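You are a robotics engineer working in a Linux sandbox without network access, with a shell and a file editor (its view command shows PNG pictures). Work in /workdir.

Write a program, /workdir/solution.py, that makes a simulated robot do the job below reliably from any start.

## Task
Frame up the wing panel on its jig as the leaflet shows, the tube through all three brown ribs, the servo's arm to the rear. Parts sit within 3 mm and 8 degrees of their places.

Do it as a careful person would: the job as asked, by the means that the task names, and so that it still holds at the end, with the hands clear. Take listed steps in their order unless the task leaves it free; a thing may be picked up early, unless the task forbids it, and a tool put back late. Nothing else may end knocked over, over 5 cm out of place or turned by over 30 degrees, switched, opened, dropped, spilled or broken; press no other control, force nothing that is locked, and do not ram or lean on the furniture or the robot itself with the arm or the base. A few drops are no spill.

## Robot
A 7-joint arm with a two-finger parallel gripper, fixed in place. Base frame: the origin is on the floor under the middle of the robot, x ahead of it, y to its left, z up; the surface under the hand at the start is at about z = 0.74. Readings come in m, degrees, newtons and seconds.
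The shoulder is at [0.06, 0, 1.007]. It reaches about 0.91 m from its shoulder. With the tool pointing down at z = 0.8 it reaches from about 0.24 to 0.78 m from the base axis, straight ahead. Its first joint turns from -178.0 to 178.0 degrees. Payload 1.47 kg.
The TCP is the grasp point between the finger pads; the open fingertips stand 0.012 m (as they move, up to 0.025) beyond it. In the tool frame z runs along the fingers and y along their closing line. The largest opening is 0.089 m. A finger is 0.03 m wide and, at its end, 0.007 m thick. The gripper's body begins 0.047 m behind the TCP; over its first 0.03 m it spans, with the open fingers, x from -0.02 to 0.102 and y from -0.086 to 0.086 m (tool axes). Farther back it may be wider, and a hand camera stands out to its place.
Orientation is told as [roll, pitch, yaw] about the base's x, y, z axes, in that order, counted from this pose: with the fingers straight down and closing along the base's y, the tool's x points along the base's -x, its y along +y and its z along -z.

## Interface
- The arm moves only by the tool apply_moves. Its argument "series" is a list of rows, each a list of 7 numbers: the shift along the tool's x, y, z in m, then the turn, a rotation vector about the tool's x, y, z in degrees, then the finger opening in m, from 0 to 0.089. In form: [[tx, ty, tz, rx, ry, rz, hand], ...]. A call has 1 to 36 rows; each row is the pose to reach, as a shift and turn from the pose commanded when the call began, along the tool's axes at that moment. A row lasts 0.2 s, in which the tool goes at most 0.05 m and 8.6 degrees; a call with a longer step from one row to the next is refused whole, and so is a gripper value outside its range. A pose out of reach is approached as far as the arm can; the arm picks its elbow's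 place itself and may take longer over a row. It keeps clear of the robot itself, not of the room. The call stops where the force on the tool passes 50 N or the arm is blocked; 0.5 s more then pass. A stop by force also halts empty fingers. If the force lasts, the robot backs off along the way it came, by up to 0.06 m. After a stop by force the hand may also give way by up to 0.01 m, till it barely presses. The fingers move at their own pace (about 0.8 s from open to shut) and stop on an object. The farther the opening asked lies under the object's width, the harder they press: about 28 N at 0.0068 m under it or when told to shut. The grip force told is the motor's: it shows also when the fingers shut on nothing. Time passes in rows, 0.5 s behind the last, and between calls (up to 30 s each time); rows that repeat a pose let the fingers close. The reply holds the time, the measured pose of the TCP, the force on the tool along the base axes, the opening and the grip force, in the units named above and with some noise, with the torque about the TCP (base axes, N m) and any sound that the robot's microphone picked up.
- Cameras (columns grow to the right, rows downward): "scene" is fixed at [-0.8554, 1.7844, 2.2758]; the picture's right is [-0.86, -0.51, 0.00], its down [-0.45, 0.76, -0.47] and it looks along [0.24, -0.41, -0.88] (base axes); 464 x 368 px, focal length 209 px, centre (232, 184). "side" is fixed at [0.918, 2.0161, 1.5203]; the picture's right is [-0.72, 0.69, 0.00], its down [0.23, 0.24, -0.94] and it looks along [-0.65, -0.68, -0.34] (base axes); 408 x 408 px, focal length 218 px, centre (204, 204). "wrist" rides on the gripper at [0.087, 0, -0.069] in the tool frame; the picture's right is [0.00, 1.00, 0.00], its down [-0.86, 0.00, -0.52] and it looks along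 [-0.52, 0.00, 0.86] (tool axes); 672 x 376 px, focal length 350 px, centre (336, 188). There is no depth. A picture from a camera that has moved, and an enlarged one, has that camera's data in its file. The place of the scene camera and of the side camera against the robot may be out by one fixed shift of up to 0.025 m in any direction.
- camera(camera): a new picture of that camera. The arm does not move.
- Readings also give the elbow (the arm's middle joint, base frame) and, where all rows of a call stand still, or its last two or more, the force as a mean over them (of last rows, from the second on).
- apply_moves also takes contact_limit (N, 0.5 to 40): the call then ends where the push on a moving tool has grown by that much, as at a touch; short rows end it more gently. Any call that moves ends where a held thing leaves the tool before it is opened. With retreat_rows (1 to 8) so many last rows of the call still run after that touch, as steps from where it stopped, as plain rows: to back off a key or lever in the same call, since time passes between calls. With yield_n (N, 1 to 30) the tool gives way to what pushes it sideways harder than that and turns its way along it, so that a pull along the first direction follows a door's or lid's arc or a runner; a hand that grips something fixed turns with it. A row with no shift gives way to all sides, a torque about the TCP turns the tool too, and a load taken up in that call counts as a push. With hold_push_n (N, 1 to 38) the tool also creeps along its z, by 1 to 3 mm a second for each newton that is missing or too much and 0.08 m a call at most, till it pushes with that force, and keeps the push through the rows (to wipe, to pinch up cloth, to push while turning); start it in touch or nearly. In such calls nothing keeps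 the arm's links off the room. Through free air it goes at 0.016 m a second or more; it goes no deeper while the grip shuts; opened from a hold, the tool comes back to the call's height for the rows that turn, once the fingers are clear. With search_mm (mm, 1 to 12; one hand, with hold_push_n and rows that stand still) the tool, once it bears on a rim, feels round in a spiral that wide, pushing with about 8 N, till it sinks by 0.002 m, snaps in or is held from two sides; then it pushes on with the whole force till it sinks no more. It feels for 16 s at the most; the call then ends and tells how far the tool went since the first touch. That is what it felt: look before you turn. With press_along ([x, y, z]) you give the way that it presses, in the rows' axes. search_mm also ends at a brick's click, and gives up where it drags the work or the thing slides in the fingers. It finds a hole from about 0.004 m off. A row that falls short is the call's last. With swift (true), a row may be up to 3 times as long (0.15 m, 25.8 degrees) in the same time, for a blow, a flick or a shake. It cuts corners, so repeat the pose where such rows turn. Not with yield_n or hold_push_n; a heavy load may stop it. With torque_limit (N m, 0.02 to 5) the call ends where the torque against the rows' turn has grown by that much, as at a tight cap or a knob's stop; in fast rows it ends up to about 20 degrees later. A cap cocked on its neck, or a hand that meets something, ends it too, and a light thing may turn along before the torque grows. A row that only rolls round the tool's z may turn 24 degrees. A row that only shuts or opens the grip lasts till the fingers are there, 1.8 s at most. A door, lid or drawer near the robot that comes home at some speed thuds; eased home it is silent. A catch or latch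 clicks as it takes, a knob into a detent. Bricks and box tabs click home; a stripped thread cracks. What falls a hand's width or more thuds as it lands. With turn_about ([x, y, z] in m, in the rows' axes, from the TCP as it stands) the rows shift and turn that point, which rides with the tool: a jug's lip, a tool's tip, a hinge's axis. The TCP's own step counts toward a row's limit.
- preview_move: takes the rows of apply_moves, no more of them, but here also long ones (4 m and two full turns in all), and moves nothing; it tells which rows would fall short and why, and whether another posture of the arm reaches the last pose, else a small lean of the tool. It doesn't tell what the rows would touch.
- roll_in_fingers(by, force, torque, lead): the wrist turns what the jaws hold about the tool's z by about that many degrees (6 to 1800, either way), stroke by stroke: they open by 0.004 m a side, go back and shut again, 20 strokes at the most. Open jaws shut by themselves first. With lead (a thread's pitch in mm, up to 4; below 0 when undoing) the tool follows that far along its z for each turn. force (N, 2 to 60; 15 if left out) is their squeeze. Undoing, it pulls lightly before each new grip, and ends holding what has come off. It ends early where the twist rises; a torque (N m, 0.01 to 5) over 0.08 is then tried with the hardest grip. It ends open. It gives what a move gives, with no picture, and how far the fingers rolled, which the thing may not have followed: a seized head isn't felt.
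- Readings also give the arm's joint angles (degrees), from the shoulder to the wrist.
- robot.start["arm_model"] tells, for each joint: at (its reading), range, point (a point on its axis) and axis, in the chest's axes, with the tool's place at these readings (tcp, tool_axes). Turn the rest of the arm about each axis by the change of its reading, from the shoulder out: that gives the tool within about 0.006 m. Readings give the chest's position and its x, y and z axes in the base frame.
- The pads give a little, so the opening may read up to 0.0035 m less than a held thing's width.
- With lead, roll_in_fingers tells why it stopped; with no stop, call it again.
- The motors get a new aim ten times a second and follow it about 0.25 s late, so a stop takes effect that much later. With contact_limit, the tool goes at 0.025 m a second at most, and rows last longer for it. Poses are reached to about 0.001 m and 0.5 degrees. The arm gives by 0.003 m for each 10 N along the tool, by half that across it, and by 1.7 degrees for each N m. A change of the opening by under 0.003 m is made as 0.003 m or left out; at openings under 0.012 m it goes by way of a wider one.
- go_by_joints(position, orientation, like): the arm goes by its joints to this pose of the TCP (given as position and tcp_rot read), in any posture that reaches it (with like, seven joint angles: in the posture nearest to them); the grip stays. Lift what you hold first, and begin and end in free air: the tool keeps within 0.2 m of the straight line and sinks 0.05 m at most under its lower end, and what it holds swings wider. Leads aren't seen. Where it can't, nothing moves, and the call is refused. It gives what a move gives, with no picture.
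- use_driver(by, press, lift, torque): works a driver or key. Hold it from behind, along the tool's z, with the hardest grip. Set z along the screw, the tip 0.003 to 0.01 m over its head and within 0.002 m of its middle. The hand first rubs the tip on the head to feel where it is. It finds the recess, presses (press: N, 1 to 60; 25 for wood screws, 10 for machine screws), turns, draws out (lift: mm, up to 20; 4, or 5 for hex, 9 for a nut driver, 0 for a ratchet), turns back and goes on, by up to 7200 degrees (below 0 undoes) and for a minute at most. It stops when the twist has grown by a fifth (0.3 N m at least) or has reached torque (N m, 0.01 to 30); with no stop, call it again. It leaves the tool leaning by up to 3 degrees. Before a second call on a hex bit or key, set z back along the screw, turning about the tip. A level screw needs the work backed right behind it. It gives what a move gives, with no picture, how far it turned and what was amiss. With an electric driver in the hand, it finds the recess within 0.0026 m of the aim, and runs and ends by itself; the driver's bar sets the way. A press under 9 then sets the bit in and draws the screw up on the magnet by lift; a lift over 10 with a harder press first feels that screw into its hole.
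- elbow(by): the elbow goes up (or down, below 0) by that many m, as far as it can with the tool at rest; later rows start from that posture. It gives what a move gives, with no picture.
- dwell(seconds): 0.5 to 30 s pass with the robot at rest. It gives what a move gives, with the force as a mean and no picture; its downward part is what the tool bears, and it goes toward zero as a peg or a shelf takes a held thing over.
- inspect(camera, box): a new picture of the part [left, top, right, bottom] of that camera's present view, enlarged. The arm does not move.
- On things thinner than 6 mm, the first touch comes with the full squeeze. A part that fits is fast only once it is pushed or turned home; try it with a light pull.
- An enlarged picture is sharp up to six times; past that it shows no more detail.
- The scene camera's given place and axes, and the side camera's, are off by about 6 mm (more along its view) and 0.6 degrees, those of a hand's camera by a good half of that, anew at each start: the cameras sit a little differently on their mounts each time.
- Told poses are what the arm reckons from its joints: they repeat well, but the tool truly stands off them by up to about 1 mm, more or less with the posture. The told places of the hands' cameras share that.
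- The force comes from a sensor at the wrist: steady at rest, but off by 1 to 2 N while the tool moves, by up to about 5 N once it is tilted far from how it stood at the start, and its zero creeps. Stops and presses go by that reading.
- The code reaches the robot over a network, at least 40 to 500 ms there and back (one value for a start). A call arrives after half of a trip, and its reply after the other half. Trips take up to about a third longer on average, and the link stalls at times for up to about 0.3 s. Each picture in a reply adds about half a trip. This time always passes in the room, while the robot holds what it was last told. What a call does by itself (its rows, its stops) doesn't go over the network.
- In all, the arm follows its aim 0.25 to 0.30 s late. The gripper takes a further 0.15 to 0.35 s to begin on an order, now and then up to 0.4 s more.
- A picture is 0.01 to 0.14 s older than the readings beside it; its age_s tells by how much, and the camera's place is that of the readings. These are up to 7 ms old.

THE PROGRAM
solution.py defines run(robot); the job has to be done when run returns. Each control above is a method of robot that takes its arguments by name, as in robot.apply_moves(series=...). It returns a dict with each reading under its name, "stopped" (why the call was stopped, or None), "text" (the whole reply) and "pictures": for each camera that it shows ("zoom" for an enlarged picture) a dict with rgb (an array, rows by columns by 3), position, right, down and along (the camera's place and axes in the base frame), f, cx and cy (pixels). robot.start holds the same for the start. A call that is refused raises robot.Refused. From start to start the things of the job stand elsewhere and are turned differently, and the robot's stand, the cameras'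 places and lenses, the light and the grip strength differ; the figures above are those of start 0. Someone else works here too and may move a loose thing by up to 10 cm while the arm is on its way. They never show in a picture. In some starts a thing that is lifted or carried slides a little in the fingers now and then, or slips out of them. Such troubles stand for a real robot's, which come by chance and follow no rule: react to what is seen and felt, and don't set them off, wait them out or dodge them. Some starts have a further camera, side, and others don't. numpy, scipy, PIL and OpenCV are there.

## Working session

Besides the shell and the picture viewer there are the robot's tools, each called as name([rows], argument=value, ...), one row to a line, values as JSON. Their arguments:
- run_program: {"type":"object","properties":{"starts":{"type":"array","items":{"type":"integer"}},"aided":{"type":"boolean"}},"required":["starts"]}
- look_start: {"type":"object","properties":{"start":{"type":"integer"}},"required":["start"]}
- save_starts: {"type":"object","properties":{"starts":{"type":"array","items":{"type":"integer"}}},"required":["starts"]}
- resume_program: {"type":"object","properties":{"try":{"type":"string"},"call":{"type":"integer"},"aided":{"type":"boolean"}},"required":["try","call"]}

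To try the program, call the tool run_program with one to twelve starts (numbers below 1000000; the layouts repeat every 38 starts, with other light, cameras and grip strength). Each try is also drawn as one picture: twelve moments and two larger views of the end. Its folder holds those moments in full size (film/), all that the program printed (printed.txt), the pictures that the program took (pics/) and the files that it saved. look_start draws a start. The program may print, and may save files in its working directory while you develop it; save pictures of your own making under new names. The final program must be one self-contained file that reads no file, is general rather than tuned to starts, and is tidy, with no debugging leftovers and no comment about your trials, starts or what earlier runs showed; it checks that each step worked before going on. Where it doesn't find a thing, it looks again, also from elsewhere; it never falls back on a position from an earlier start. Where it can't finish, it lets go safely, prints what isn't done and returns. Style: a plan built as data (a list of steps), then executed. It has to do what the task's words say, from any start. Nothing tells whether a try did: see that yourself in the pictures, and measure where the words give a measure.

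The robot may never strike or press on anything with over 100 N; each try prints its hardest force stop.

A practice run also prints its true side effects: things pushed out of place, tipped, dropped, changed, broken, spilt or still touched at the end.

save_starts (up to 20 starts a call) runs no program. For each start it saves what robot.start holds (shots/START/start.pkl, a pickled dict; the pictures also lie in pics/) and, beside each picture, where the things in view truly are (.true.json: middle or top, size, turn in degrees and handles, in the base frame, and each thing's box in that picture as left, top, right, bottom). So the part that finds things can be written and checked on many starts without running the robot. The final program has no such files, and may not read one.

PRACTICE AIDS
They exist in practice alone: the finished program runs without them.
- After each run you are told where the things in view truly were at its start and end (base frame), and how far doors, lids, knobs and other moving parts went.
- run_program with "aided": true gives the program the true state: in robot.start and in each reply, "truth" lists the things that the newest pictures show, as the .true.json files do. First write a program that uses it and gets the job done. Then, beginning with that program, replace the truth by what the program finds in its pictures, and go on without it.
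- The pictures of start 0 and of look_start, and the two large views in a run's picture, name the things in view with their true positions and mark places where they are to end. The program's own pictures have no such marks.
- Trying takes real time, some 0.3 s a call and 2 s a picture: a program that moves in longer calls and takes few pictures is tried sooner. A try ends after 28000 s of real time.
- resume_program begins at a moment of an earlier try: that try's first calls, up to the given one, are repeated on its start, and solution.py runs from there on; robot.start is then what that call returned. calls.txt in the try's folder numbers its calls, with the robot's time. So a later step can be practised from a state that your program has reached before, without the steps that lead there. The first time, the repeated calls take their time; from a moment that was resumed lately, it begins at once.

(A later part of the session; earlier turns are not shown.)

View /tmp/m.png

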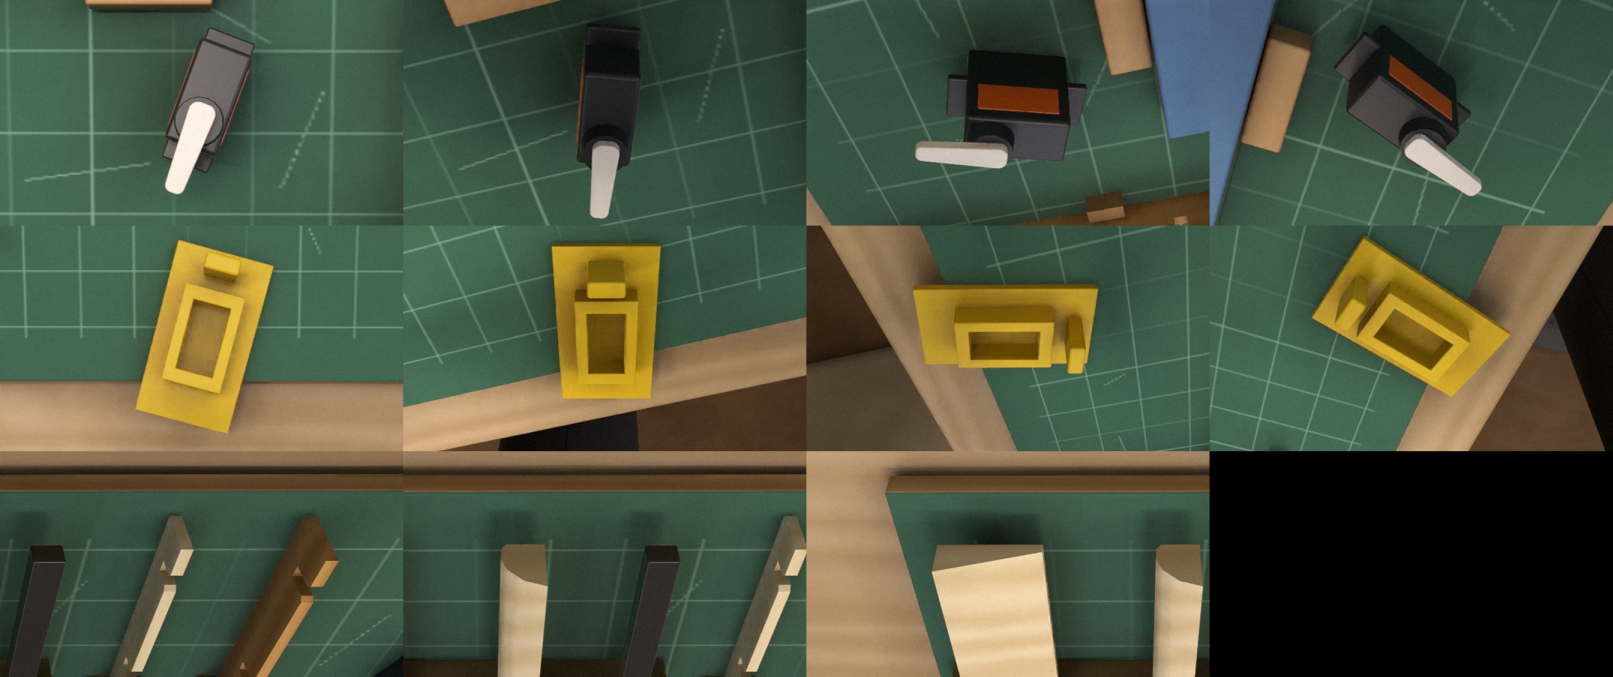

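```bash
cd /workdir/dev; ls -la . src; cat build.sh; cat src/10_geom.py src/20_shapes.py
```

```text
.:
total 6052
drwxr-xr-x 3 agent agent    4096 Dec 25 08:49 .
drwxr-xr-x 8 agent agent    4096 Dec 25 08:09 ..
-rw-r--r-- 1 agent agent     278 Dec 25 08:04 Tm.pkl
-rw-r--r-- 1 agent agent     278 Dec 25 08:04 Ts.pkl
-rw-r--r-- 1 agent agent    1501 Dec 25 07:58 a1.py
-rw-r--r-- 1 agent agent    1797 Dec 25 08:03 a2.py
-rw-r--r-- 1 agent agent    3462 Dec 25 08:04 a3.py
-rw-r--r-- 1 agent agent     470 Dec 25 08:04 a4.py
-rw-r--r-- 1 agent agent    1137 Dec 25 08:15 b1.py
-rw-r--r-- 1 agent agent    1022 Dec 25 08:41 b2.py
-rw-r--r-- 1 agent agent    1076 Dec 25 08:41 b3.py
-rw-r--r-- 1 agent agent    3643 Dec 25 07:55 base.py
-rwxr-xr-x 1 agent agent     212 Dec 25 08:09 build.sh
-rw-r--r-- 1 agent agent     600 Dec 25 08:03 cal0.pkl
-rw-r--r-- 1 agent agent    1156 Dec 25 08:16 dbg.py
-rw-r--r-- 1 agent agent     989 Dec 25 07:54 kin.py
-rw-r--r-- 1 agent agent 2337647 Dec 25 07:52 leaf.png
-rw-r--r-- 1 agent agent 1243343 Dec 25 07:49 leaf_s.png
-rw-r--r-- 1 agent agent  629402 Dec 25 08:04 m1.png
-rw-r--r-- 1 agent agent 1483945 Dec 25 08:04 m2.png
-rw-r--r-- 1 agent agent   40483 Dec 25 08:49 main.py
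-rw-r--r-- 1 agent agent     585 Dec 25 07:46 mont.py
-rw-r--r-- 1 agent agent  349474 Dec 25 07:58 obs.pkl
-rw-r--r-- 1 agent agent     334 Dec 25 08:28 off.py
drwxr-xr-x 2 agent agent    4096 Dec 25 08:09 src
-rw-r--r-- 1 agent agent    1204 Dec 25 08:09 t1.py
-rw-r--r-- 1 agent agent    4048 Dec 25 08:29 t2.py
-rw-r--r-- 1 agent agent    1042 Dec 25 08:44 t3.py
-rw-r--r-- 1 agent agent     506 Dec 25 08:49 t4.py
-rw-r--r-- 1 agent agent    1961 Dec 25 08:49 trace.py
-rw-r--r-- 1 agent agent    3599 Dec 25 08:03 vis0.py

src:
total 60
drwxr-xr-x 2 agent agent  4096 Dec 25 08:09 .
drwxr-xr-x 3 agent agent  4096 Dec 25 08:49 ..
-rw-r--r-- 1 agent agent  1605 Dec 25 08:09 10_geom.py
-rw-r--r-- 1 agent agent  8727 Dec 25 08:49 20_shapes.py
-rw-r--r-- 1 agent agent 11322 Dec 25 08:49 30_vision.py
-rw-r--r-- 1 agent agent  6269 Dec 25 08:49 40_arm.py
-rw-r--r-- 1 agent agent 12560 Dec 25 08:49 50_job.py
#!/bin/bash
# build.sh [tail]
cd /workdir/dev; cat src/*.py > main.py
if [ -n "$1" ]; then cat main.py "$@" > ../solution.py; else cp main.py ../solution.py; fi
python3 -m py_compile ../solution.py && echo built
"""Frames up the wing panel on its jig.

Lengths are in mm, angles in degrees, poses are 4 x 4 matrices. The jig's frame has its origin
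in the middle of the jig's top, x towards the trailing edge, y towards the root and z up.
"""
from dataclasses import dataclass

import cv2
import numpy as np
from numpy.linalg import inv, norm
from scipy.spatial import ConvexHull
from scipy.spatial.transform import Rotation


class Trouble(Exception):
    """Something did not work out."""


# ---------------------------------------------------------------- poses

def frame(axes, origin):
    pose = np.eye(4)
    pose[:3, :3], pose[:3, 3] = axes, origin
    return pose


def at(x=0.0, y=0.0, z=0.0, yaw=0.0, pitch=0.0, roll=0.0):
    return frame(Rotation.from_euler("xyz", [roll, pitch, yaw], degrees=True).as_matrix(), [x, y, z])


def twist(step):
    """The pose of a shift and a rotation vector."""
    return frame(Rotation.from_rotvec(step[3:6], degrees=True).as_matrix(), step[:3])


def gap(a, b):
    """The shift and rotation vector that lead from pose a to pose b, in a's axes."""
    step = inv(a) @ b
    return np.r_[step[:3, 3], Rotation.from_matrix(step[:3, :3]).as_rotvec(degrees=True)]


def apply(pose, points):
    return np.asarray(points, float) @ pose[:3, :3].T + pose[:3, 3]


def unit(vectors):
    return vectors / np.maximum(norm(vectors, axis=-1, keepdims=True), 1e-9)


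def heading(pose):
    return np.degrees(np.arctan2(pose[1, 0], pose[0, 0]))


def wrap(angle):
    return (angle + 180) % 360 - 180


DOWN = at(roll=180)  # the fingers point down, the camera is on the +x side


# ---------------------------------------------------------------- shapes

def box(xs, ys, zs):
    return np.array([(x, y, z) for x in xs for y in ys for z in zs], float)


def plate(outline, half=1.5):
    """An x-z outline, thickened along y."""
    return np.array([(x, y, z) for x, z in outline for y in (-half, half)], float)


def bar(section, half=172):
    """A y-z section, drawn out along x."""
    return np.array([(x, y, z) for y, z in section for x in (-half, half)], float)


def circle(a, b, radius, corners=24):
    turns = np.linspace(0, 2 * np.pi, corners, endpoint=False)
    return np.c_[a + radius * np.cos(turns), b + radius * np.sin(turns)]


def post(outline, low, high):
    """An x-y outline, drawn out along z."""
    return np.array([(x, y, z) for x, y in outline for z in (low, high)], float)


def dots(a, b, step):
    """Points spread along the segment from a to b, and its direction at each."""
    a, b = np.asarray(a, float), np.asarray(b, float)
    length = norm(b - a)
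    count = max(int(length / step), 3 if length > 2.5 else 1)
    return a + np.outer((np.arange(count) + 0.5) / count, b - a), np.tile(unit(b - a), (count, 1))


class Solid:
    """A union of convex pieces that rays can be cast against."""

    def __init__(self, pieces):
        faces = [np.unique(ConvexHull(piece).equations.round(5), axis=0) for piece in pieces]
        most = max(map(len, faces))
        self.faces = np.array([np.resize(planes, (most, 4)) for planes in faces])
        self.corners = np.vstack(pieces)

    def hit(self, eye, points, swell=0.0):
        """Where the ray from eye through each point first enters: 1 at the point, inf for a miss."""
        slope = self.faces[..., :3] @ (points - eye).T
        height = (self.faces[..., :3] @ eye + self.faces[..., 3] - swell)[..., None]
        crossing = -height / np.where(abs(slope) < 1e-9, 1e-9, slope)
        enter = np.where(slope <= -1e-9, crossing, 0).max(1)
        leave = np.where(slope > -1e-9, crossing, np.inf).min(1)
        return np.where(enter < leave, enter, np.inf).min(0)


class Shape(Solid):
    """A part's solid with its paint and points along its edges. Its origin is under its middle."""

    def __init__(self, paint, pieces):
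        super().__init__(pieces)
        self.paint, self.pieces = paint, pieces
        self.hull = Solid([self.corners])
        self.size = np.ptp(self.corners, axis=0)
        rows = []
        for piece in pieces:
            hull = ConvexHull(piece)
            for i, neighbours in enumerate(hull.neighbors):
                for k, j in enumerate(neighbours):
                    one, two = hull.equations[i, :3], hull.equations[j, :3]
                    if i < j and one @ two < 0.9999:
                        points, along = dots(*piece[np.delete(hull.simplices[i], k)], 2.5)
                        rows.append(np.c_[points, along, np.tile(np.r_[one, two], (len(points), 1))])
        self.edges = np.vstack(rows).reshape(-1, 4, 3)

    def outline(self, eye):
        """Points of the silhouette seen from eye, with their edge's and their outward direction."""
        points, along, one, two = self.edges.transpose(1, 0, 2)
        sight = eye - points
        rim = (one * sight).sum(1) * (two * sight).sum(1) < 0
        points, along, normal = points[rim], along[rim], (one + two)[rim]
        out = unit(np.cross(along, sight[rim]))
        out *= np.sign((out * normal).sum(1))[:, None]
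        free = np.isinf(self.hit(eye, points + 0.15 * out)) & np.isinf(self.hit(eye, points + 0.8 * out))
        return points[free], along[free], out[free]

    def creases(self, eye):
        """Points of the sharp edges between two faces that are both seen from eye."""
        points, along, one, two = self.edges.transpose(1, 0, 2)
        sight = unit(eye - points)
        sharp = (np.minimum((one * sight).sum(1), (two * sight).sum(1)) > 0.15) & ((one * two).sum(1) < 0.5)
        for face, other in ((one, two), (two, one)):
            sharp[sharp] = self.hit(eye, (points + 0.1 * face - 0.5 * other)[sharp]) > 1
        return points[sharp], along[sharp], (one - two)[sharp]


def rib_shape():
    return Shape("wood", [plate(outline) for outline in (
        [(-62, 0), (-62, 14), (-54, 20), (-44, 23.5), (-37, 24.4), (-36.2, 23.4), (-36.2, 0)],
        [(-36.2, 0), (-36.2, 19), (-33.75, 19), (-33.75, 0)],
        [(-33.75, 8.2), (-33.75, 19), (-30.25, 19), (-30.25, 8.2)],
        [(-30.25, 0), (-30.25, 19), (-27.8, 19), (-27.8, 0)],
        [(-27.8, 0), (-27.8, 24), (-27, 25), (-16, 24.8), (4, 22.5), (24, 19), (36.25, 15.7), (36.25, 0)],
        [(36.25, 6.2), (36.25, 15.7), (39.75, 14.8), (39.75, 6.2)],
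        [(39.75, 0), (39.75, 14.8), (62, 9), (62, 0)])])


def spar_shape(height):
    """A comb: a rail with teeth between the slots for the ribs."""
    stops = np.r_[-173.75, STATIONS, 173.75]
    teeth = [(a + 1.75, b - 1.75) for a, b in zip(stops, stops[1:])]
    return Shape("wood", [box((-172, 172), (-1.5, 1.5), (0, height / 2))] + [
        plate([(a, height / 2), (a, height - 1), (a + (a > -172), height),
               (b - (b < 172), height), (b, height - 1), (b, height / 2)]) for a, b in teeth])


STATIONS = np.arange(160, -161, -40)  # the ribs' places along the span, from the root on
MAT = -12                             # the height of the mat that the jig and the racks stand on

RIB, TALL_SPAR, LOW_SPAR = rib_shape(), spar_shape(16), spar_shape(12)
TOP_SPAR = Shape("black", [box((-172, 172), (-4, 4), (0, 6))])
LEADING_EDGE = Shape("wood", [bar([(5.5, 0), (5.5, 14), (0, 12.2), (-4, 8.6), (-5.5, 5), (-5.3, 1.5), (-4, 0)])])
TRAILING_EDGE = Shape("wood", [bar([(-13, 0), (-13, 9), (13, 2.5), (13, 0)])])
TUBE = Shape("black", [bar(circle(0, 4, 4), 75)])
MOUNT = Shape("yellow", [box((-31.5, 31.5), (-17.5, 17.5), (0, 2.5)), box((21, 26), (-6, 6), (2.5, 20))]
              + [box((-16.5, 16.5), (6.5 * side, 10.5 * side), (2.5, 11.5)) for side in (-1, 1)]
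              + [box((12.2 * side, 16.5 * side), (-6.5, 6.5), (2.5, 11.5)) for side in (-1, 1)])
SERVO = Shape("black", [box((-11.5, 11.5), (-6, 6), (0, 23.5)),
                        box((-16, 16), (-5.8, 5.8), (9, 10.6)),
                        post(circle(5.5, 0, 5.5, 12), 23.5, 27.5),
                        post([(2, -2), (2, 2), (3.5, 3), (21, 2.2), (22, 1.2), (22, -1.2), (21, -2.2), (3.5, -3)],
                             28, 30)])


def jig_lines():
    """The thin white lines of the plan on the jig."""
    lines = [((x, -170), (x, 170)) for x in (-76.9, 83.9)]
    lines += [((x, y - 35), (x, y - 5)) for x in (-66.15, -37.9, -34.2, 32.05, 36.05, 58.05) for y in STATIONS[:-1]]
    lines += [((a, y + side), (b, y + side)) for y in STATIONS[3:] for side in (-1.87, 1.87)
              for a, b in ((-63, -41), (-31, 29), (39, 55))]
    lines += [((a, y), (b, y)) for y in (-171.7, 172) for a, b in ((-75, -68), (60, 82))]
    return [np.vstack(rows) for rows in zip(*[dots((*a, 0), (*b, 0), 4) for a, b in lines])]


def jig_borders():
    """The borders of the jig's blue: points, their directions, and the way out of the blue."""
    borders = [((-88, 190), (100, 190)), ((100, 190), (100, -190)), ((100, -190), (-100, -190)),
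               ((-100, -190), (-100, 118)), ((-90, 122), (-90, 188)),
               ((-31, -76.2), (29.4, -76.2)), ((29.4, -76.2), (29.4, -43.8)),
               ((29.4, -43.8), (-31, -43.8)), ((-31, -43.8), (-31, -76.2))]
    borders += [((-60 * side - 4, y + 2.2 * side), (60 * side - 4, y + 2.2 * side))[::-1]
                for y in STATIONS[:3] for side in (-1, 1)]
    points, along = [np.vstack(rows) for rows in zip(*[dots((*a, 0), (*b, 0), 4) for a, b in borders])]
    return points, along, np.cross([0, 0, 1], along)


JIG_LINES, JIG_BORDERS = jig_lines(), jig_borders()
JIG = Solid([box((-100, 100), (-190, 190), (MAT, 0))])
JIG_FITTINGS = Solid([box((x - 8, x + 8), (y * 164, y * 178.5), (0, 9)) for x in (-36, 34) for y in (-1, 1)]
                     + [box((x - 3, x + 3), (y - 3, y + 3), (0, 9)) for x, y in
                        [(x, y) for x in (-80.5, 87.5) for y in (-145, -60, 60, 145)]
                        + [(x, y) for x in (-71.5, 67.5) for y in (-175.5, 175.5)]])


def finger_length(opening):
    """How far the fingertips stand beyond the TCP."""
    return np.interp(opening, (0, 12, 26, 40, 60, 89), (23.7, 24.65, 24.8, 23.7, 20.65, 11.8))


def fingers(opening):
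    """What the fingers hide, in the tool's frame."""
    tip, inner = finger_length(opening), opening / 2
    return Solid([box(xs, (side * inner, side * (inner + thick)), (-60, tip - back)) for side in (-1, 1)
                  for xs, thick, back in (((-15, 15), 7.5, 0), ((-15, 15), 15, 12), ((-20, 20), 45, 26))])
```

```bash
cd /workdir/dev; cat src/30_vision.py
```

```text
# ---------------------------------------------------------------- pictures

JIG_BLUE = np.array([88, 123, 168])
PAINTS = {  # per paint: a measure that is higher on it than round it, and the least step at its edge
    "wood": (lambda r, g, b: (r - b) / (r + b + 10), 0.12),
    "yellow": (lambda r, g, b: np.clip((r - b) / (r + b + 10), 0.2, 1), 0.12),
    "black": (lambda r, g, b: -np.log(np.sqrt((r - g) ** 2 + (g - b) ** 2) + 15), 0.25),
    "blue": (lambda r, g, b: (b - np.maximum(r, g)) / (b + np.maximum(r, g) + 10), 0.07),
    "line": (lambda r, g, b: np.log(r + g + b + 30), 0.03),
    "shade": (lambda r, g, b: np.log(r + g + b + 30), 0.08),
}


class View:
    """A picture of the hand camera, with the place of the camera and of what hides things from it."""

    def __init__(self, picture, balance, mounting):
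        self.rgb = cv2.GaussianBlur(picture["rgb"].astype(np.float32), (0, 0), 0.6) * np.float32(balance)
        self.f, self.centre = picture["f"], np.array([picture["cx"], picture["cy"]]) - 0.5
        axes = Rotation.from_matrix(np.transpose([picture[k] for k in ("right", "down", "along")]))
        self.told = frame(axes.as_matrix(), np.array(picture["position"]) * 1000)
        self.pose = self.told @ mounting
        self.screens = []  # (solid, pose) of the fingers

    def channel(self, paint):
        return PAINTS[paint][0](*cv2.split(self.rgb))

    def pixels(self, points, pose=np.eye(4)):
        """Where points given in the frame pose show; those behind the camera fall far outside."""
        seen = apply(inv(self.pose) @ pose, points)
        return seen[..., :2] / np.maximum(seen[..., 2:], 1e-3) * self.f + self.centre

    def inside(self, pixels, margin=0):
        return ((pixels > margin) & (pixels < np.array(self.rgb.shape[1::-1]) - 1 - margin)).all(-1)

    def ground(self, pixels, height):
        """The points at that height which show at these pixels."""
        rays = np.c_[(pixels - self.centre) / self.f, np.ones(len(pixels))] @ self.pose[:3, :3].T
        return self.pose[:3, 3] + rays * ((height - self.pose[2, 3]) / np.minimum(rays[:, 2], -1e-3))[:, None]

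    def hit(self, solid, pose, points, swell=0.0):
        back = inv(pose)
        return solid.hit(apply(back, self.pose[:3, 3]), apply(back, points), swell)

    def clear(self, points, screens, swell=0.8):
        """Which points are in the picture and hidden neither by the fingers nor by these screens."""
        free = self.inside(self.pixels(points), 3)
        for solid, pose in [*self.screens, *screens]:
            free[free] = self.hit(solid, pose, points[free], swell) > 1
        return free

    def trace(self, paint, pose, points, along, out, reach):
        """Looks across each point's edge, reach to either side, for the paint's border or a thin line."""
        spots = self.pixels(points, pose)
        tangent = unit(self.pixels(points + 0.1 * along, pose) - spots)
        normal = tangent[:, ::-1] * (-1, 1)
        if out is not None:
            normal *= np.sign(((self.pixels(points + 0.1 * out, pose) - spots) * normal).sum(1))[:, None]
        scale = self.f / apply(inv(self.pose) @ pose, points)[:, 2]
        span = max(reach * np.median(scale), 1.5)
        steps = np.arange(-np.ceil(span) - 4, np.ceil(span) + 4.1, 0.5)
        grid = np.float32(spots[:, None] + normal[:, None] * steps[:, None])
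        colours = np.mean([cv2.remap(self.rgb, grid + np.float32(k * tangent[:, None]), None, cv2.INTER_CUBIC,
                                     borderMode=cv2.BORDER_REPLICATE) for k in (-1, 0, 1)], 0).clip(0)
        profile = PAINTS[paint][0](*np.moveaxis(colours, 2, 0))
        before, middle, after = profile[:, :-12], profile[:, 6:-6], profile[:, 12:]
        if out is None:
            answer, strength = middle - (before + after) / 2, middle - np.maximum(before, after)
            merit = answer
        else:
            answer, strength = norm(colours[:, 4:-8] - colours[:, 8:-4], axis=2), before - after
            strength = abs(strength) if paint == "shade" else strength
            merit = np.sqrt(answer) * strength
        steps = steps[7:-7]
        left, peak, right = answer[:, :-2], answer[:, 1:-1], answer[:, 2:]
        good = (peak >= left) & (peak > right) & (strength[:, 1:-1] > PAINTS[paint][1])
        best = np.arange(len(points)), np.argmax(good * merit[:, 1:-1] * np.exp(-(steps / span) ** 2), 1)
        bend = np.minimum(left[best] - 2 * peak[best] + right[best], -1e-9)
        shift = steps[best[1]] + np.clip(0.25 * (left[best] - right[best]) / bend, -0.5, 0.5)
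        found = good[best]
        return Match(self, points[found], (spots + normal * shift[:, None])[found], normal[found], scale[found],
                     len(points))


@dataclass
class Match:
    """Points of a model and the edges found for them in one view."""
    view: View
    points: np.ndarray
    spots: np.ndarray
    normals: np.ndarray
    scales: np.ndarray
    sought: int

    def misses(self, pose):
        return ((self.view.pixels(self.points, pose) - self.spots) * self.normals).sum(1) / self.scales


def solve(misses, spread, start, width):
    """The step that makes the misses small, outliers aside, where it is expected within spread of zero."""
    step, stiffness = start.copy(), np.diag(1 / np.square(spread))
    for _ in range(5):
        miss = misses(step)
        slopes = np.transpose([(misses(step + 0.01 * nudge) - miss) / 0.01 for nudge in np.eye(len(step))])
        weighted = slopes.T / (1 + (miss / width) ** 2) / 0.3 ** 2
        step -= np.linalg.solve(weighted @ slopes + stiffness, weighted @ miss + stiffness @ step)
    return step


@dataclass
class Fit:
    """A fitted pose, the share of the model's visible points that lie on an edge there, and their number."""
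    pose: np.ndarray
    share: float
    count: int
    matches: list


def fit(match, guess, spread, reaches, pivot=np.eye(4)):
    """Moves a model from guess onto the edges that match(pose, reach) finds; spread is in pivot's axes."""
    def posed(step):
        return guess @ pivot @ twist(step) @ inv(pivot)

    step = np.zeros(6)
    for reach in reaches:
        matches = match(posed(step), reach)
        if sum(len(m.points) for m in matches) < 8:
            return Fit(guess, 0.0, 0, [])
        step = solve(lambda s: np.concatenate([m.misses(posed(s)) for m in matches]), spread, step, reach / 2.5)
    count = sum(np.sum(abs(m.misses(posed(step))) < 0.45) for m in matches)
    return Fit(posed(step), count / sum(m.sought for m in matches), int(count), matches)


def fit_shape(views, shape, guess, spread, reaches, others=(), pivot=np.eye(4)):
    """Fits a part by its edges. others are the (shape, pose) of parts that may hide it or blend with it."""
    def trace(view, pose, reach, paint, points, along, out):
        beside = apply(pose, points + 0.5 * out)
        free = view.clear(beside, [], swell=0.0) & view.clear(apply(pose, points - 0.5 * out), [], swell=0.0)
        for other, place in others:
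            depth = view.hit(other.hull, place, beside[free], 0.3)
            free[free] = np.isinf(depth) if other.paint == paint else depth > 0.98
        return [view.trace(paint, pose, points[free], along[free], out[free], reach)] if free.any() else []

    def match(pose, reach):
        matches = []
        for view in views:
            eye = apply(inv(pose), view.pose[:3, 3])
            matches += trace(view, pose, reach, shape.paint, *shape.outline(eye))
            if shape.paint == "yellow":
                matches += trace(view, pose, reach, "shade", *shape.creases(eye))
        return matches

    return fit(match, guess, spread, reaches, pivot)


def fit_jig(views, guess, others=(), rough=0):
    """Fits the jig by its printed lines and the borders of its blue. It may be rough mm off."""
    screens = [(shape.hull, place) for shape, place in others]

    def matcher(paint, points, along, out=None):
        def match(pose, reach):
            seen = [view.clear(apply(pose, points), [*screens, (JIG_FITTINGS, pose)]) for view in views]
            return [view.trace(paint, pose, points[free], along[free], None if out is None else out[free], reach)
                    for view, free in zip(views, seen) if free.any()]
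        return match

    borders, lines = matcher("blue", *JIG_BORDERS), matcher("line", *JIG_LINES)
    if rough:
        guess = fit(borders, guess, (rough, rough, rough, 0.3, 0.3, 2), (rough, rough / 2, 2, 1.5)).pose
        return fit(lines, guess, (3, 3, 3, 1, 1, 1), (1.5, 1, 0.7, 0.7))
    return fit(lambda *place: lines(*place) + borders(*place), guess, (1, 1, 0.7, 0.05, 0.05, 0.2), (3, 1.5, 1, 0.7))


def blobs(mask):
    """The pixels of each connected patch of a mask, the largest first."""
    count, labels, stats, _ = cv2.connectedComponentsWithStats(np.uint8(mask))
    for label in sorted(range(1, count), key=lambda k: -stats[k, cv2.CC_STAT_AREA]):
        yield np.argwhere(labels == label)[:, ::-1]


def rectangle(points):
    """The middle, length, width and heading of the smallest rectangle round some points."""
    middle, (a, b), angle = cv2.minAreaRect(np.float32(points[:, :2]))
    return np.array(middle), max(a, b), min(a, b), angle + 90 * (b > a)


def spot_jig(view, height):
    """The rough pose of the jig if the largest blue patch is all of it, and that patch's middle."""
    blue = view.channel("blue") > 0.05
    patch = next(blobs(cv2.morphologyEx(np.uint8(blue), cv2.MORPH_CLOSE, np.ones((7, 7)))), ())
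    if len(patch) < 1500:
        return None, None
    middle, length, width, angle = rectangle(view.ground(patch, height))
    if abs(length - 380) > 30 or abs(width - 200) > 20:
        return None, middle
    poses = [at(*middle, height, angle + turn) for turn in (90, -90)]
    bays = [np.clip(view.pixels([0, -60, 0], pose).astype(int), 0, np.array(blue.shape[::-1]) - 1) for pose in poses]
    return poses[np.argmax([view.channel("wood")[row, column] for column, row in bays])], middle




def spot_part(view, shape, jig, others):
    """The best fit of a loose part that stands upright anywhere in view, beside the jig."""
    r, g, b = cv2.split(view.rgb)
    if shape.paint == "yellow":
        mask, middle = (np.minimum(r, g) > 2 * b + 10) & (abs(r - g) < 0.3 * r), (0, 0, 5)
    else:
        mask, middle = (view.channel("black") > -3.5) & (g < 90) & (g < b + 4), (0, 0, 12)
    height = apply(jig, (0, 0, MAT + middle[2]))[2]
    pixels = np.argwhere(mask)[:, ::-1]
    screens = [(JIG, jig), *[(other.hull, place) for other, place in others]]
    hidden = ~view.clear(view.ground(pixels, height - 30), screens, swell=1.5)
    mask[tuple(pixels[hidden].T[::-1])] = False
    best = Fit(jig, 0.0, 0, [])
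    for patch in list(blobs(cv2.morphologyEx(np.uint8(mask), cv2.MORPH_OPEN, np.ones((3, 3)))))[:8]:
        centre, length, width, _ = rectangle(view.ground(patch, height))
        if not (0.5 < length / shape.size[0] < 1.5 and width > 0.5 * shape.size[1]):
            continue
        for yaw in range(0, 360, 20):
            guess = at(*centre, height - middle[2], yaw)
            found = fit_shape([view], shape, guess, (5, 5, 1, 2, 2, 15), (6, 4, 2, 1, 0.7), others)
            if found.count > 25 and found.share > best.share:
                best = found
    return best
```

```bash
cd /workdir/dev; cat src/40_arm.py src/50_job.py
```

```text
# ---------------------------------------------------------------- the arm and its camera

OPEN, SHUT = 89.0, 0.0
WRIST = (0, 0, -247)  # in the tool's frame
SHOULDER_REACH = 628  # how far from the shoulder the wrist's bend may go with the elbow still bent


class Arm:
    """Moves of the tool, in the base frame. Each starts from the measured pose."""

    def __init__(self, robot):
        self.robot, self.opening = robot, OPEN
        self.read(robot.start)
        self.shoulder = (np.array(robot.start["arm_model"]["point"][1]) + robot.start["chest position"]) * 1000

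    def read(self, reply):
        self.reply = reply
        roll, pitch, yaw = reply["tcp_rot"]
        self.pose = at(*np.array(reply["position"]) * 1000, yaw, pitch, roll) @ at(pitch=180)
        self.width = reply["grip_width"] * 1000
        self.force = np.array(reply.get("mean force") or reply["contact_force"])

    def rows(self, steps, **options):
        """Runs steps (shift and rotation vector, in the tool's axes). Tells whether nothing stopped them."""
        series = [[*map(float, step[:3] / 1000), *map(float, step[3:]), self.opening / 1000] for step in steps]
        self.read(self.robot.apply_moves(series=series, **options))
        return not self.reply["stopped"]

    def move(self, goal, pace=35.0, turn=7.0, rest=1, **options):
        """Goes straight to goal, by pace mm or turn degrees a row. Tells whether it got there."""
        while True:
            start, way = self.pose, gap(self.pose, goal)
            count = int(max(norm(way[:3]) / pace, norm(way[3:]) / turn)) + 1
            steps = [way * k / count for k in range(1, min(count, 32) + 1)]
            if not self.rows(steps + steps[-1:] * rest, **options):
                return False
            if norm(gap(start @ twist(steps[-1]), self.pose)[:3]) > 10:
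                return False
            if count <= 32:
                return True

    def go(self, goal, **options):
        """A move through free air."""
        if not self.move(goal, **options):
            raise Trouble(f"the arm did not get through ({self.reply['stopped'] or 'out of reach'})")

    def rise(self, by, **options):
        self.go(at(z=by) @ self.pose, **options)

    def travel(self, goal):
        """A longer move, with the wrist turning the way round that its last joint allows."""
        now, then = self.reply["joint angles"][6], self.wrist_turn(goal)
        if abs(now - then) > 120:
            middle = at(*(self.pose[:3, 3] + goal[:3, 3]) / 2) @ DOWN
            self.go(middle @ at(yaw=(now + then) / 2 - self.wrist_turn(middle)), rest=0)
        self.go(goal)

    def press(self, force, steps):
        """Runs steps while the tool creeps downward till it bears with that force."""
        self.rows(steps, hold_push_n=force, press_along=[float(v) for v in -self.pose[2, :3]])

    def grip(self, opening):
        self.opening = float(opening)
        self.rows(np.zeros((1, 6)))

    def wait(self):
        self.read(self.robot.dwell(seconds=0.5))

    def reaches(self, pose):
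        """Whether the tool can take this pose without stretching the arm out."""
        arm = apply(pose, WRIST) - self.shoulder
        along = arm @ pose[:3, 2]
        return np.hypot(along, norm(arm - along * pose[:3, 2]) - 76) < SHOULDER_REACH

    def within_reach(self, pose):
        """This pose, with the wrist leaning towards the shoulder as far as it has to."""
        hinge = at(*pose[:3, 3], yaw=self.bearing(pose))
        poses = [hinge @ at(pitch=-lean) @ inv(hinge) @ pose for lean in range(40)]
        return next(filter(self.reaches, poses), pose)

    def bearing(self, pose):
        x, y, _ = apply(pose, WRIST) - self.shoulder
        return np.degrees(np.arctan2(y, x))

    def wrist_turn(self, pose):
        """The last joint's angle at this pose, if the elbow stands upright."""
        return wrap(self.bearing(pose) - heading(pose))

    def swing(self, goal):
        """Goes to goal by the joints, into the posture with the elbow upright. High over the table only."""
        roll, pitch, yaw = Rotation.from_matrix((goal @ at(pitch=180))[:3, :3]).as_euler("xyz", degrees=True)
        like = [self.bearing(goal), 10, 0, 110, 0, 60, np.clip(self.wrist_turn(goal), -170, 170)]
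        try:
            self.read(self.robot.go_by_joints(position=[float(v) for v in goal[:3, 3] / 1000],
                                              orientation=[float(roll), float(pitch), float(yaw)],
                                              like=[float(v) for v in like]))
        except self.robot.Refused as refusal:
            raise Trouble(f"the arm cannot get there ({refusal})")
        if self.reply["stopped"]:
            raise Trouble(f"the arm was stopped ({self.reply['stopped']})")
        self.wait()


class Eye:
    """The hand camera, and how it really sits on the hand."""

    def __init__(self, arm):
        self.arm, self.balance, self.mounting = arm, np.ones(3), np.eye(4)
        self.seat = inv(arm.pose) @ View(arm.robot.start["pictures"]["wrist"], self.balance, self.mounting).told

    def view(self, picture):
        view = View(picture, self.balance, self.mounting)
        view.tool = view.told @ inv(self.seat)
        view.screens = [(fingers(self.arm.width), view.tool)]
        return view

    def look(self):
        return self.view(self.arm.robot.camera(camera="wrist")["pictures"]["wrist"])

    def zoom(self, wide, points, margin=12):
        """An enlarged picture of the part of the wide view that holds these points."""
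        spots, size = wide.pixels(points), np.array(wide.rgb.shape[1::-1])
        low = np.clip(spots.min(0) - margin, 0, size - 30)
        high = np.clip(spots.max(0) + margin, low + 30, size)
        reply = self.arm.robot.inspect(camera="wrist", box=[int(v) for v in (*low, *high)])
        return self.view(reply["pictures"]["zoom"])

    def stance(self, target, distance, yaw, pitch=0.0, above=8.0):
        """The tool's pose from which target shows that far away, that many degrees over the picture's middle."""
        tool = at(yaw=yaw, pitch=pitch) @ DOWN
        camera = tool @ self.seat @ self.mounting @ at(roll=above)
        return at(*(np.asarray(target) - apply(camera, (0, 0, distance)))) @ tool


# ---------------------------------------------------------------- the job

TABLE = 740  # about the height of the table
CRUISE = 65  # the fingertips' height over the jig on the way


@dataclass(eq=False)
class Part:
    name: str
    shape: Shape
    home: np.ndarray   # where the kit's racks hold it, in the jig's frame; None if it lies loose
    place: np.ndarray  # where it belongs, in the jig's frame or in that of its base
    hold: np.ndarray   # where on it the fingertips meet, with y as their closing line
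    width: float       # what the pads have between them
    entry: float       # how high over its place it is clear of its guides
    base: "Part" = None

    @property
    def long(self):
        return self.shape.size[0] > 200


class Builder:
    def __init__(self, robot, parts):
        self.arm = Arm(robot)
        self.eye = Eye(self.arm)
        self.jig = None
        self.lying = {part: part.home for part in parts}  # where each part was last known, in the jig's frame

    def find_jig(self):
        """Looks from the start, then from above each blue patch, then round the table."""
        view = self.eye.view(self.arm.robot.start["pictures"]["wrist"])
        lookouts = [apply(at(yaw=yaw), (520, 0, 0))[:2] for yaw in (0, -40, 40, -80, 80)]
        _, middle = spot_jig(view, TABLE - 2 * MAT)
        for _ in range(10):
            if middle is None and not lookouts:
                break
            x, y = lookouts.pop(0) if middle is None else middle
            self.arm.swing(self.eye.stance((x, y, TABLE), 400, np.degrees(np.arctan2(y, x)), -20))
            view = self.eye.look()
            pose, seen = spot_jig(view, TABLE - 2 * MAT)
            if pose is not None:
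                self.jig = pose
                return
            middle = seen if seen is not None and norm(seen - (x, y)) > 30 else None
        raise Trouble("the jig is not to be seen")

    def calibrate(self):
        """Finds the camera's seat and colour cast and the jig's pose from views of the jig all round."""
        sights, seats = [], []
        for y, distance, yaw, pitch in ((0, 270, 0, -25), (110, 190, 0, -10), (-110, 190, 0, -10), (0, 200, 0, -30),
                                        (0, 200, 0, 5), (0, 210, 90, -25), (0, 210, 90, 10), (0, 210, -90, 10),
                                        (0, 210, -90, -25)):
            self.arm.swing(self.eye.stance(apply(self.jig, (0, y, 0)), distance, heading(self.jig) + yaw, pitch))
            view = self.eye.look()
            seats.append(gap(self.eye.seat, inv(self.arm.pose) @ view.told))
            found = fit_jig([view], self.jig, rough=12)
            if found.share > 0.7:
                sights.append((view, inv(view.pose) @ found.pose))
                self.jig = found.pose
        if len(sights) < 6:
            raise Trouble("the jig's plan cannot be made out")

        def misses(step):
            jig = self.jig @ twist(step[6:])
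            return np.concatenate([gap(jig, view.told @ twist(step) @ seen) * (1, 1, 1, 5, 5, 5)
                                   for view, seen in sights])

        step = np.zeros(12)
        for width in (20, 1):
            step = solve(misses, (5, 5, 5, 1, 1, 1) * 2, step, width)
        self.jig = self.jig @ twist(step[6:])
        self.eye.mounting = twist(step)
        self.eye.seat = self.eye.seat @ twist(np.mean(seats, 0))
        view, seen = sights[0]
        spots = view.pixels([(x, y - 20, 0) for x in (-50, 10, 45, 70) for y in STATIONS[:-1]], view.pose @ seen)
        columns, rows = spots[view.inside(spots)].astype(int).T
        blue = np.median(view.rgb[rows, columns], 0) / JIG_BLUE
        self.eye.balance = blue.mean() / blue

    # ---- finding parts

    def others(self, part):
        return [(other.shape, self.jig @ pose) for other, pose in self.lying.items()
                if other is not part and pose is not None]

    def aloft(self, tool, height=CRUISE):
        """This pose of the tool, raised or lowered till the fingertips are that high over the jig."""
        tips = apply(inv(self.jig) @ tool, (0, 0, finger_length(self.arm.opening)))
        return at(z=height - tips[2]) @ tool

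    def cruise(self, tool, height=CRUISE):
        """Goes up, over and down to this pose of the tool, clear of all that is on the table."""
        if self.aloft(self.arm.pose, height)[2, 3] > self.arm.pose[2, 3] + 3:
            self.arm.go(self.aloft(self.arm.pose, height), pace=20, rest=0)
        if self.aloft(tool, height)[2, 3] > tool[2, 3] + 3:
            self.arm.travel(self.aloft(tool, height))
            self.arm.go(tool, pace=12)
        else:
            self.arm.travel(tool)

    def survey(self, part, pose):
        """Pictures of a part from either side of where the fingers would take it."""
        spot = pose @ part.hold
        yaw = heading(spot) + 180 * (abs(self.arm.wrist_turn(spot @ DOWN)) > 120)
        stops = [(-200, -40), (-200, 40), (20, 40), (20, -40)] if part.long else [(-10, -40), (-10, 40)]
        views = []
        for x, y in stops:
            tool = self.aloft(at(*spot[:3, 3], yaw) @ at(x, y) @ DOWN, 48)
            self.cruise(self.arm.within_reach(tool), 48)
            views.append(self.eye.look())
        return views

    def search(self, part):
        """Looks over the table in front of the jig for a loose part."""
        for x, y in ((-165, -110), (-165, 90)):
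            self.cruise(self.eye.stance(apply(self.jig, (x, y, MAT)), 250, heading(self.jig), -10, above=10))
            view = self.eye.look()
            found = spot_part(view, part.shape, self.jig, self.others(part))
            if found.share > 0.55:
                return found.pose
        raise Trouble("it is not to be seen")

    def locate(self, part):
        pose = self.search(part) if self.lying[part] is None else self.jig @ self.lying[part]
        views = self.survey(part, pose)
        spread = (3, 3, 3, 8, 8, 8) if part.home is None else (3, 3, 1, 2, 0.3, 2)
        found = fit_shape(views, part.shape, pose, spread, (3, 2, 1, 0.7), self.others(part))
        if found.share < 0.55:
            self.lying[part] = None
            raise Trouble("it is not where it was")
        self.lying[part] = inv(self.jig) @ found.pose
        return found.pose

    # ---- moving parts

    def grasp(self, part, pose):
        """The tool's pose for taking a part that lies at pose."""
        holds = [part.hold] + [part.hold @ at(yaw=180)] * (part.shape is MOUNT)
        spot = min((pose @ hold for hold in holds), key=lambda spot: abs(self.arm.wrist_turn(spot @ DOWN)))
        roll = np.degrees(np.arcsin(spot[2, 1]))
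        spot = spot @ at(roll=-roll * (abs(roll) < 6))
        tools = [spot @ at(z=15 * np.sin(np.radians(lean)), pitch=-lean) @ DOWN @ at(z=-finger_length(part.width))
                 for lean in range(30)]
        return next((tool for tool in tools if self.arm.reaches(self.aloft(tool))), tools[0])

    def take(self, part):
        """Picks a part up. Gives its pose in the tool's frame."""
        arm = self.arm
        arm.opening = part.width + 11
        pose = self.locate(part)
        self.cruise(at(z=25) @ self.grasp(part, pose), 48)
        last = fit_shape([self.eye.look()], part.shape, pose, (0.05 if part.long else 1, 1, 0.05, 0.1, 0.05, 1),
                         (2, 1, 0.7), self.others(part))
        if last.share < 0.4:
            raise Trouble("it is not where it was")
        tool = self.grasp(part, last.pose)
        if not (arm.move(tool @ at(z=-6), pace=5, contact_limit=6) and arm.move(tool, pace=2, contact_limit=6)):
            raise Trouble("the fingers met something on the way down")
        spot = inv(tool) @ last.pose
        x, _, z, _, pitch, _ = gap(arm.pose, tool)
        arm.grip(SHUT)
        arm.wait()
        if abs(arm.width - part.width) > 1.5:
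            raise Trouble("the fingers did not get hold of it")
        arm.rise(14, pace=5, rest=0)
        return at(x, 0, z, pitch=pitch) @ spot

    def place_of(self, part):
        return part.place if part.base is None else self.lying[part.base] @ part.place

    def sight(self, part, held, height):
        """Carries a part to that height over its place and sees both it and the jig from there."""
        self.cruise(at(z=height) @ self.jig @ self.place_of(part) @ inv(held))
        view = self.eye.look()
        spread = (0.01, 0.7, 0.01, 0.01, 0.01, 1)
        found = fit_shape([view], part.shape, view.tool @ held, spread, (2, 1, 0.7), self.others(part), part.hold)
        jig = fit_jig([view], self.jig, [*self.others(part), (part.shape, found.pose)]).pose
        held = inv(view.tool) @ found.pose
        return jig @ self.place_of(part) @ inv(held), held

    def lower(self, part, held):
        """Sets a held part down into its guides, feeling about for them where it rests on their rim."""
        arm = self.arm
        goal, held = self.sight(part, held, part.entry + 8)
        arm.go(at(z=part.entry + 1) @ goal, pace=3)
        aside = gap(arm.pose, at(z=arm.pose[2, 3] - goal[2, 3]) @ goal)
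        arm.press(6, [aside] * int(6 + part.entry / 3))
        for offset in feelers(0.8, 2):
            if arm.pose[2, 3] - goal[2, 3] < 1.5:
                break
            arm.press(6, [np.r_[offset, 0, 0, 0, 0]] * 3 + [np.zeros(6)] * 2)
        arm.press(1, np.zeros((4, 6)))

    def thread(self, part, held):
        """Pushes a held tube through the root ribs, feeling about for a hole where its tip meets a rib."""
        arm = self.arm
        goal, held = self.sight(part, held, 25)
        axis = (goal @ held)[:3, 0]
        start = at(*-104 * axis) @ goal
        arm.go(at(z=25) @ start)
        arm.go(at(*-6 * axis) @ start, pace=5)
        arm.go(start, pace=2)
        for offset in [(0, 0), *feelers(0.7, 3)]:
            line = at(*(goal @ held)[:3, 1:3] @ offset) @ goal
            left = (line[:3, 3] - arm.pose[:3, 3]) @ axis
            arm.move(at(*-(left + 2) * axis) @ line, pace=2, rest=0)
            arm.move(at(*-(left + 1) * axis) @ line, pace=2, rest=0)
            if arm.move(line, pace=2, contact_limit=5):
                return
        raise Trouble("it does not go through the ribs")

    def let_go(self, part):
        self.arm.grip(part.width + 7)
        self.arm.rise(25, pace=6, rest=0)

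    def error(self, part):
        """How far a part that was put down sits from its place, at its worst corner."""
        place = self.place_of(part)
        views = self.survey(part, self.jig @ place)
        jig = fit_jig(views, self.jig, [*self.others(part), (part.shape, self.jig @ place)]).pose
        found = fit_shape(views, part.shape, jig @ place, (2, 2, 3, 3, 2, 2), (4, 2, 1, 0.7), self.others(part))
        self.lying[part] = inv(jig) @ found.pose
        corners = part.shape.corners
        return norm(apply(self.lying[part], corners) - apply(place, corners), axis=1).max()


def feelers(step, rings):
    """Offsets on rings round the origin, the nearest first."""
    return [offset for ring in range(1, rings + 1) for offset in circle(0, 0, step * ring, 6 * ring)]


def make_plan():
    """The leaflet's steps: how each part goes in, and the part."""
    def strip(name, shape, y, z, place, tips, width, entry):
        return Builder.lower, Part(name, shape, at(-20, y, z), place, at(-20, 0, tips), width, entry)

    def rib(name, rack, station):
        return Builder.lower, Part(name, RIB, at(*rack, MAT), at(-4, station), at(3, 0, 8), 3, 16)

    brown = [(-109, 227), (56, 301), (-109, 338)]
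    pale = [(-109, 264), (56, 264), (-109, 301), (56, 338), (-109, 375), (56, 375)]
    mount = Part("servo mount", MOUNT, None, at(-1, -60), at(23.5, 0, 13.5, yaw=90), 5, 25)
    return [
        strip("tall spar", TALL_SPAR, -226, MAT, at(-36, 0, 0, -90), 3, 3, 11),
        strip("low spar", LOW_SPAR, -260, MAT, at(34, 0, 0, -90), 3, 3, 11),
        *[rib(f"brown rib {k + 1}", rack, STATIONS[k]) for k, rack in enumerate(brown)],
        *[rib(f"pale rib {k + 1}", rack, STATIONS[k + 3]) for k, rack in enumerate(pale)],
        (Builder.thread, Part("tube", TUBE, at(-150, 110, -4, -90), at(-14, 142, 7.5, -90), at(-62), 8, 0)),
        (Builder.lower, mount),
        (Builder.lower, Part("servo", SERVO, None, at(z=2.5), at(z=13), 12, 10, base=mount)),
        strip("trailing edge", TRAILING_EDGE, -374, -2, at(71.2, 0, 0, -90), -1, 26, 12),
        strip("leading edge", LEADING_EDGE, -328, -2, at(-71.7, 0, 0, -90), 1, 11, 16),
        strip("top spar", TOP_SPAR, -294, -2, at(-36, 0, 19, -90), -1, 8, 7),
    ]
```

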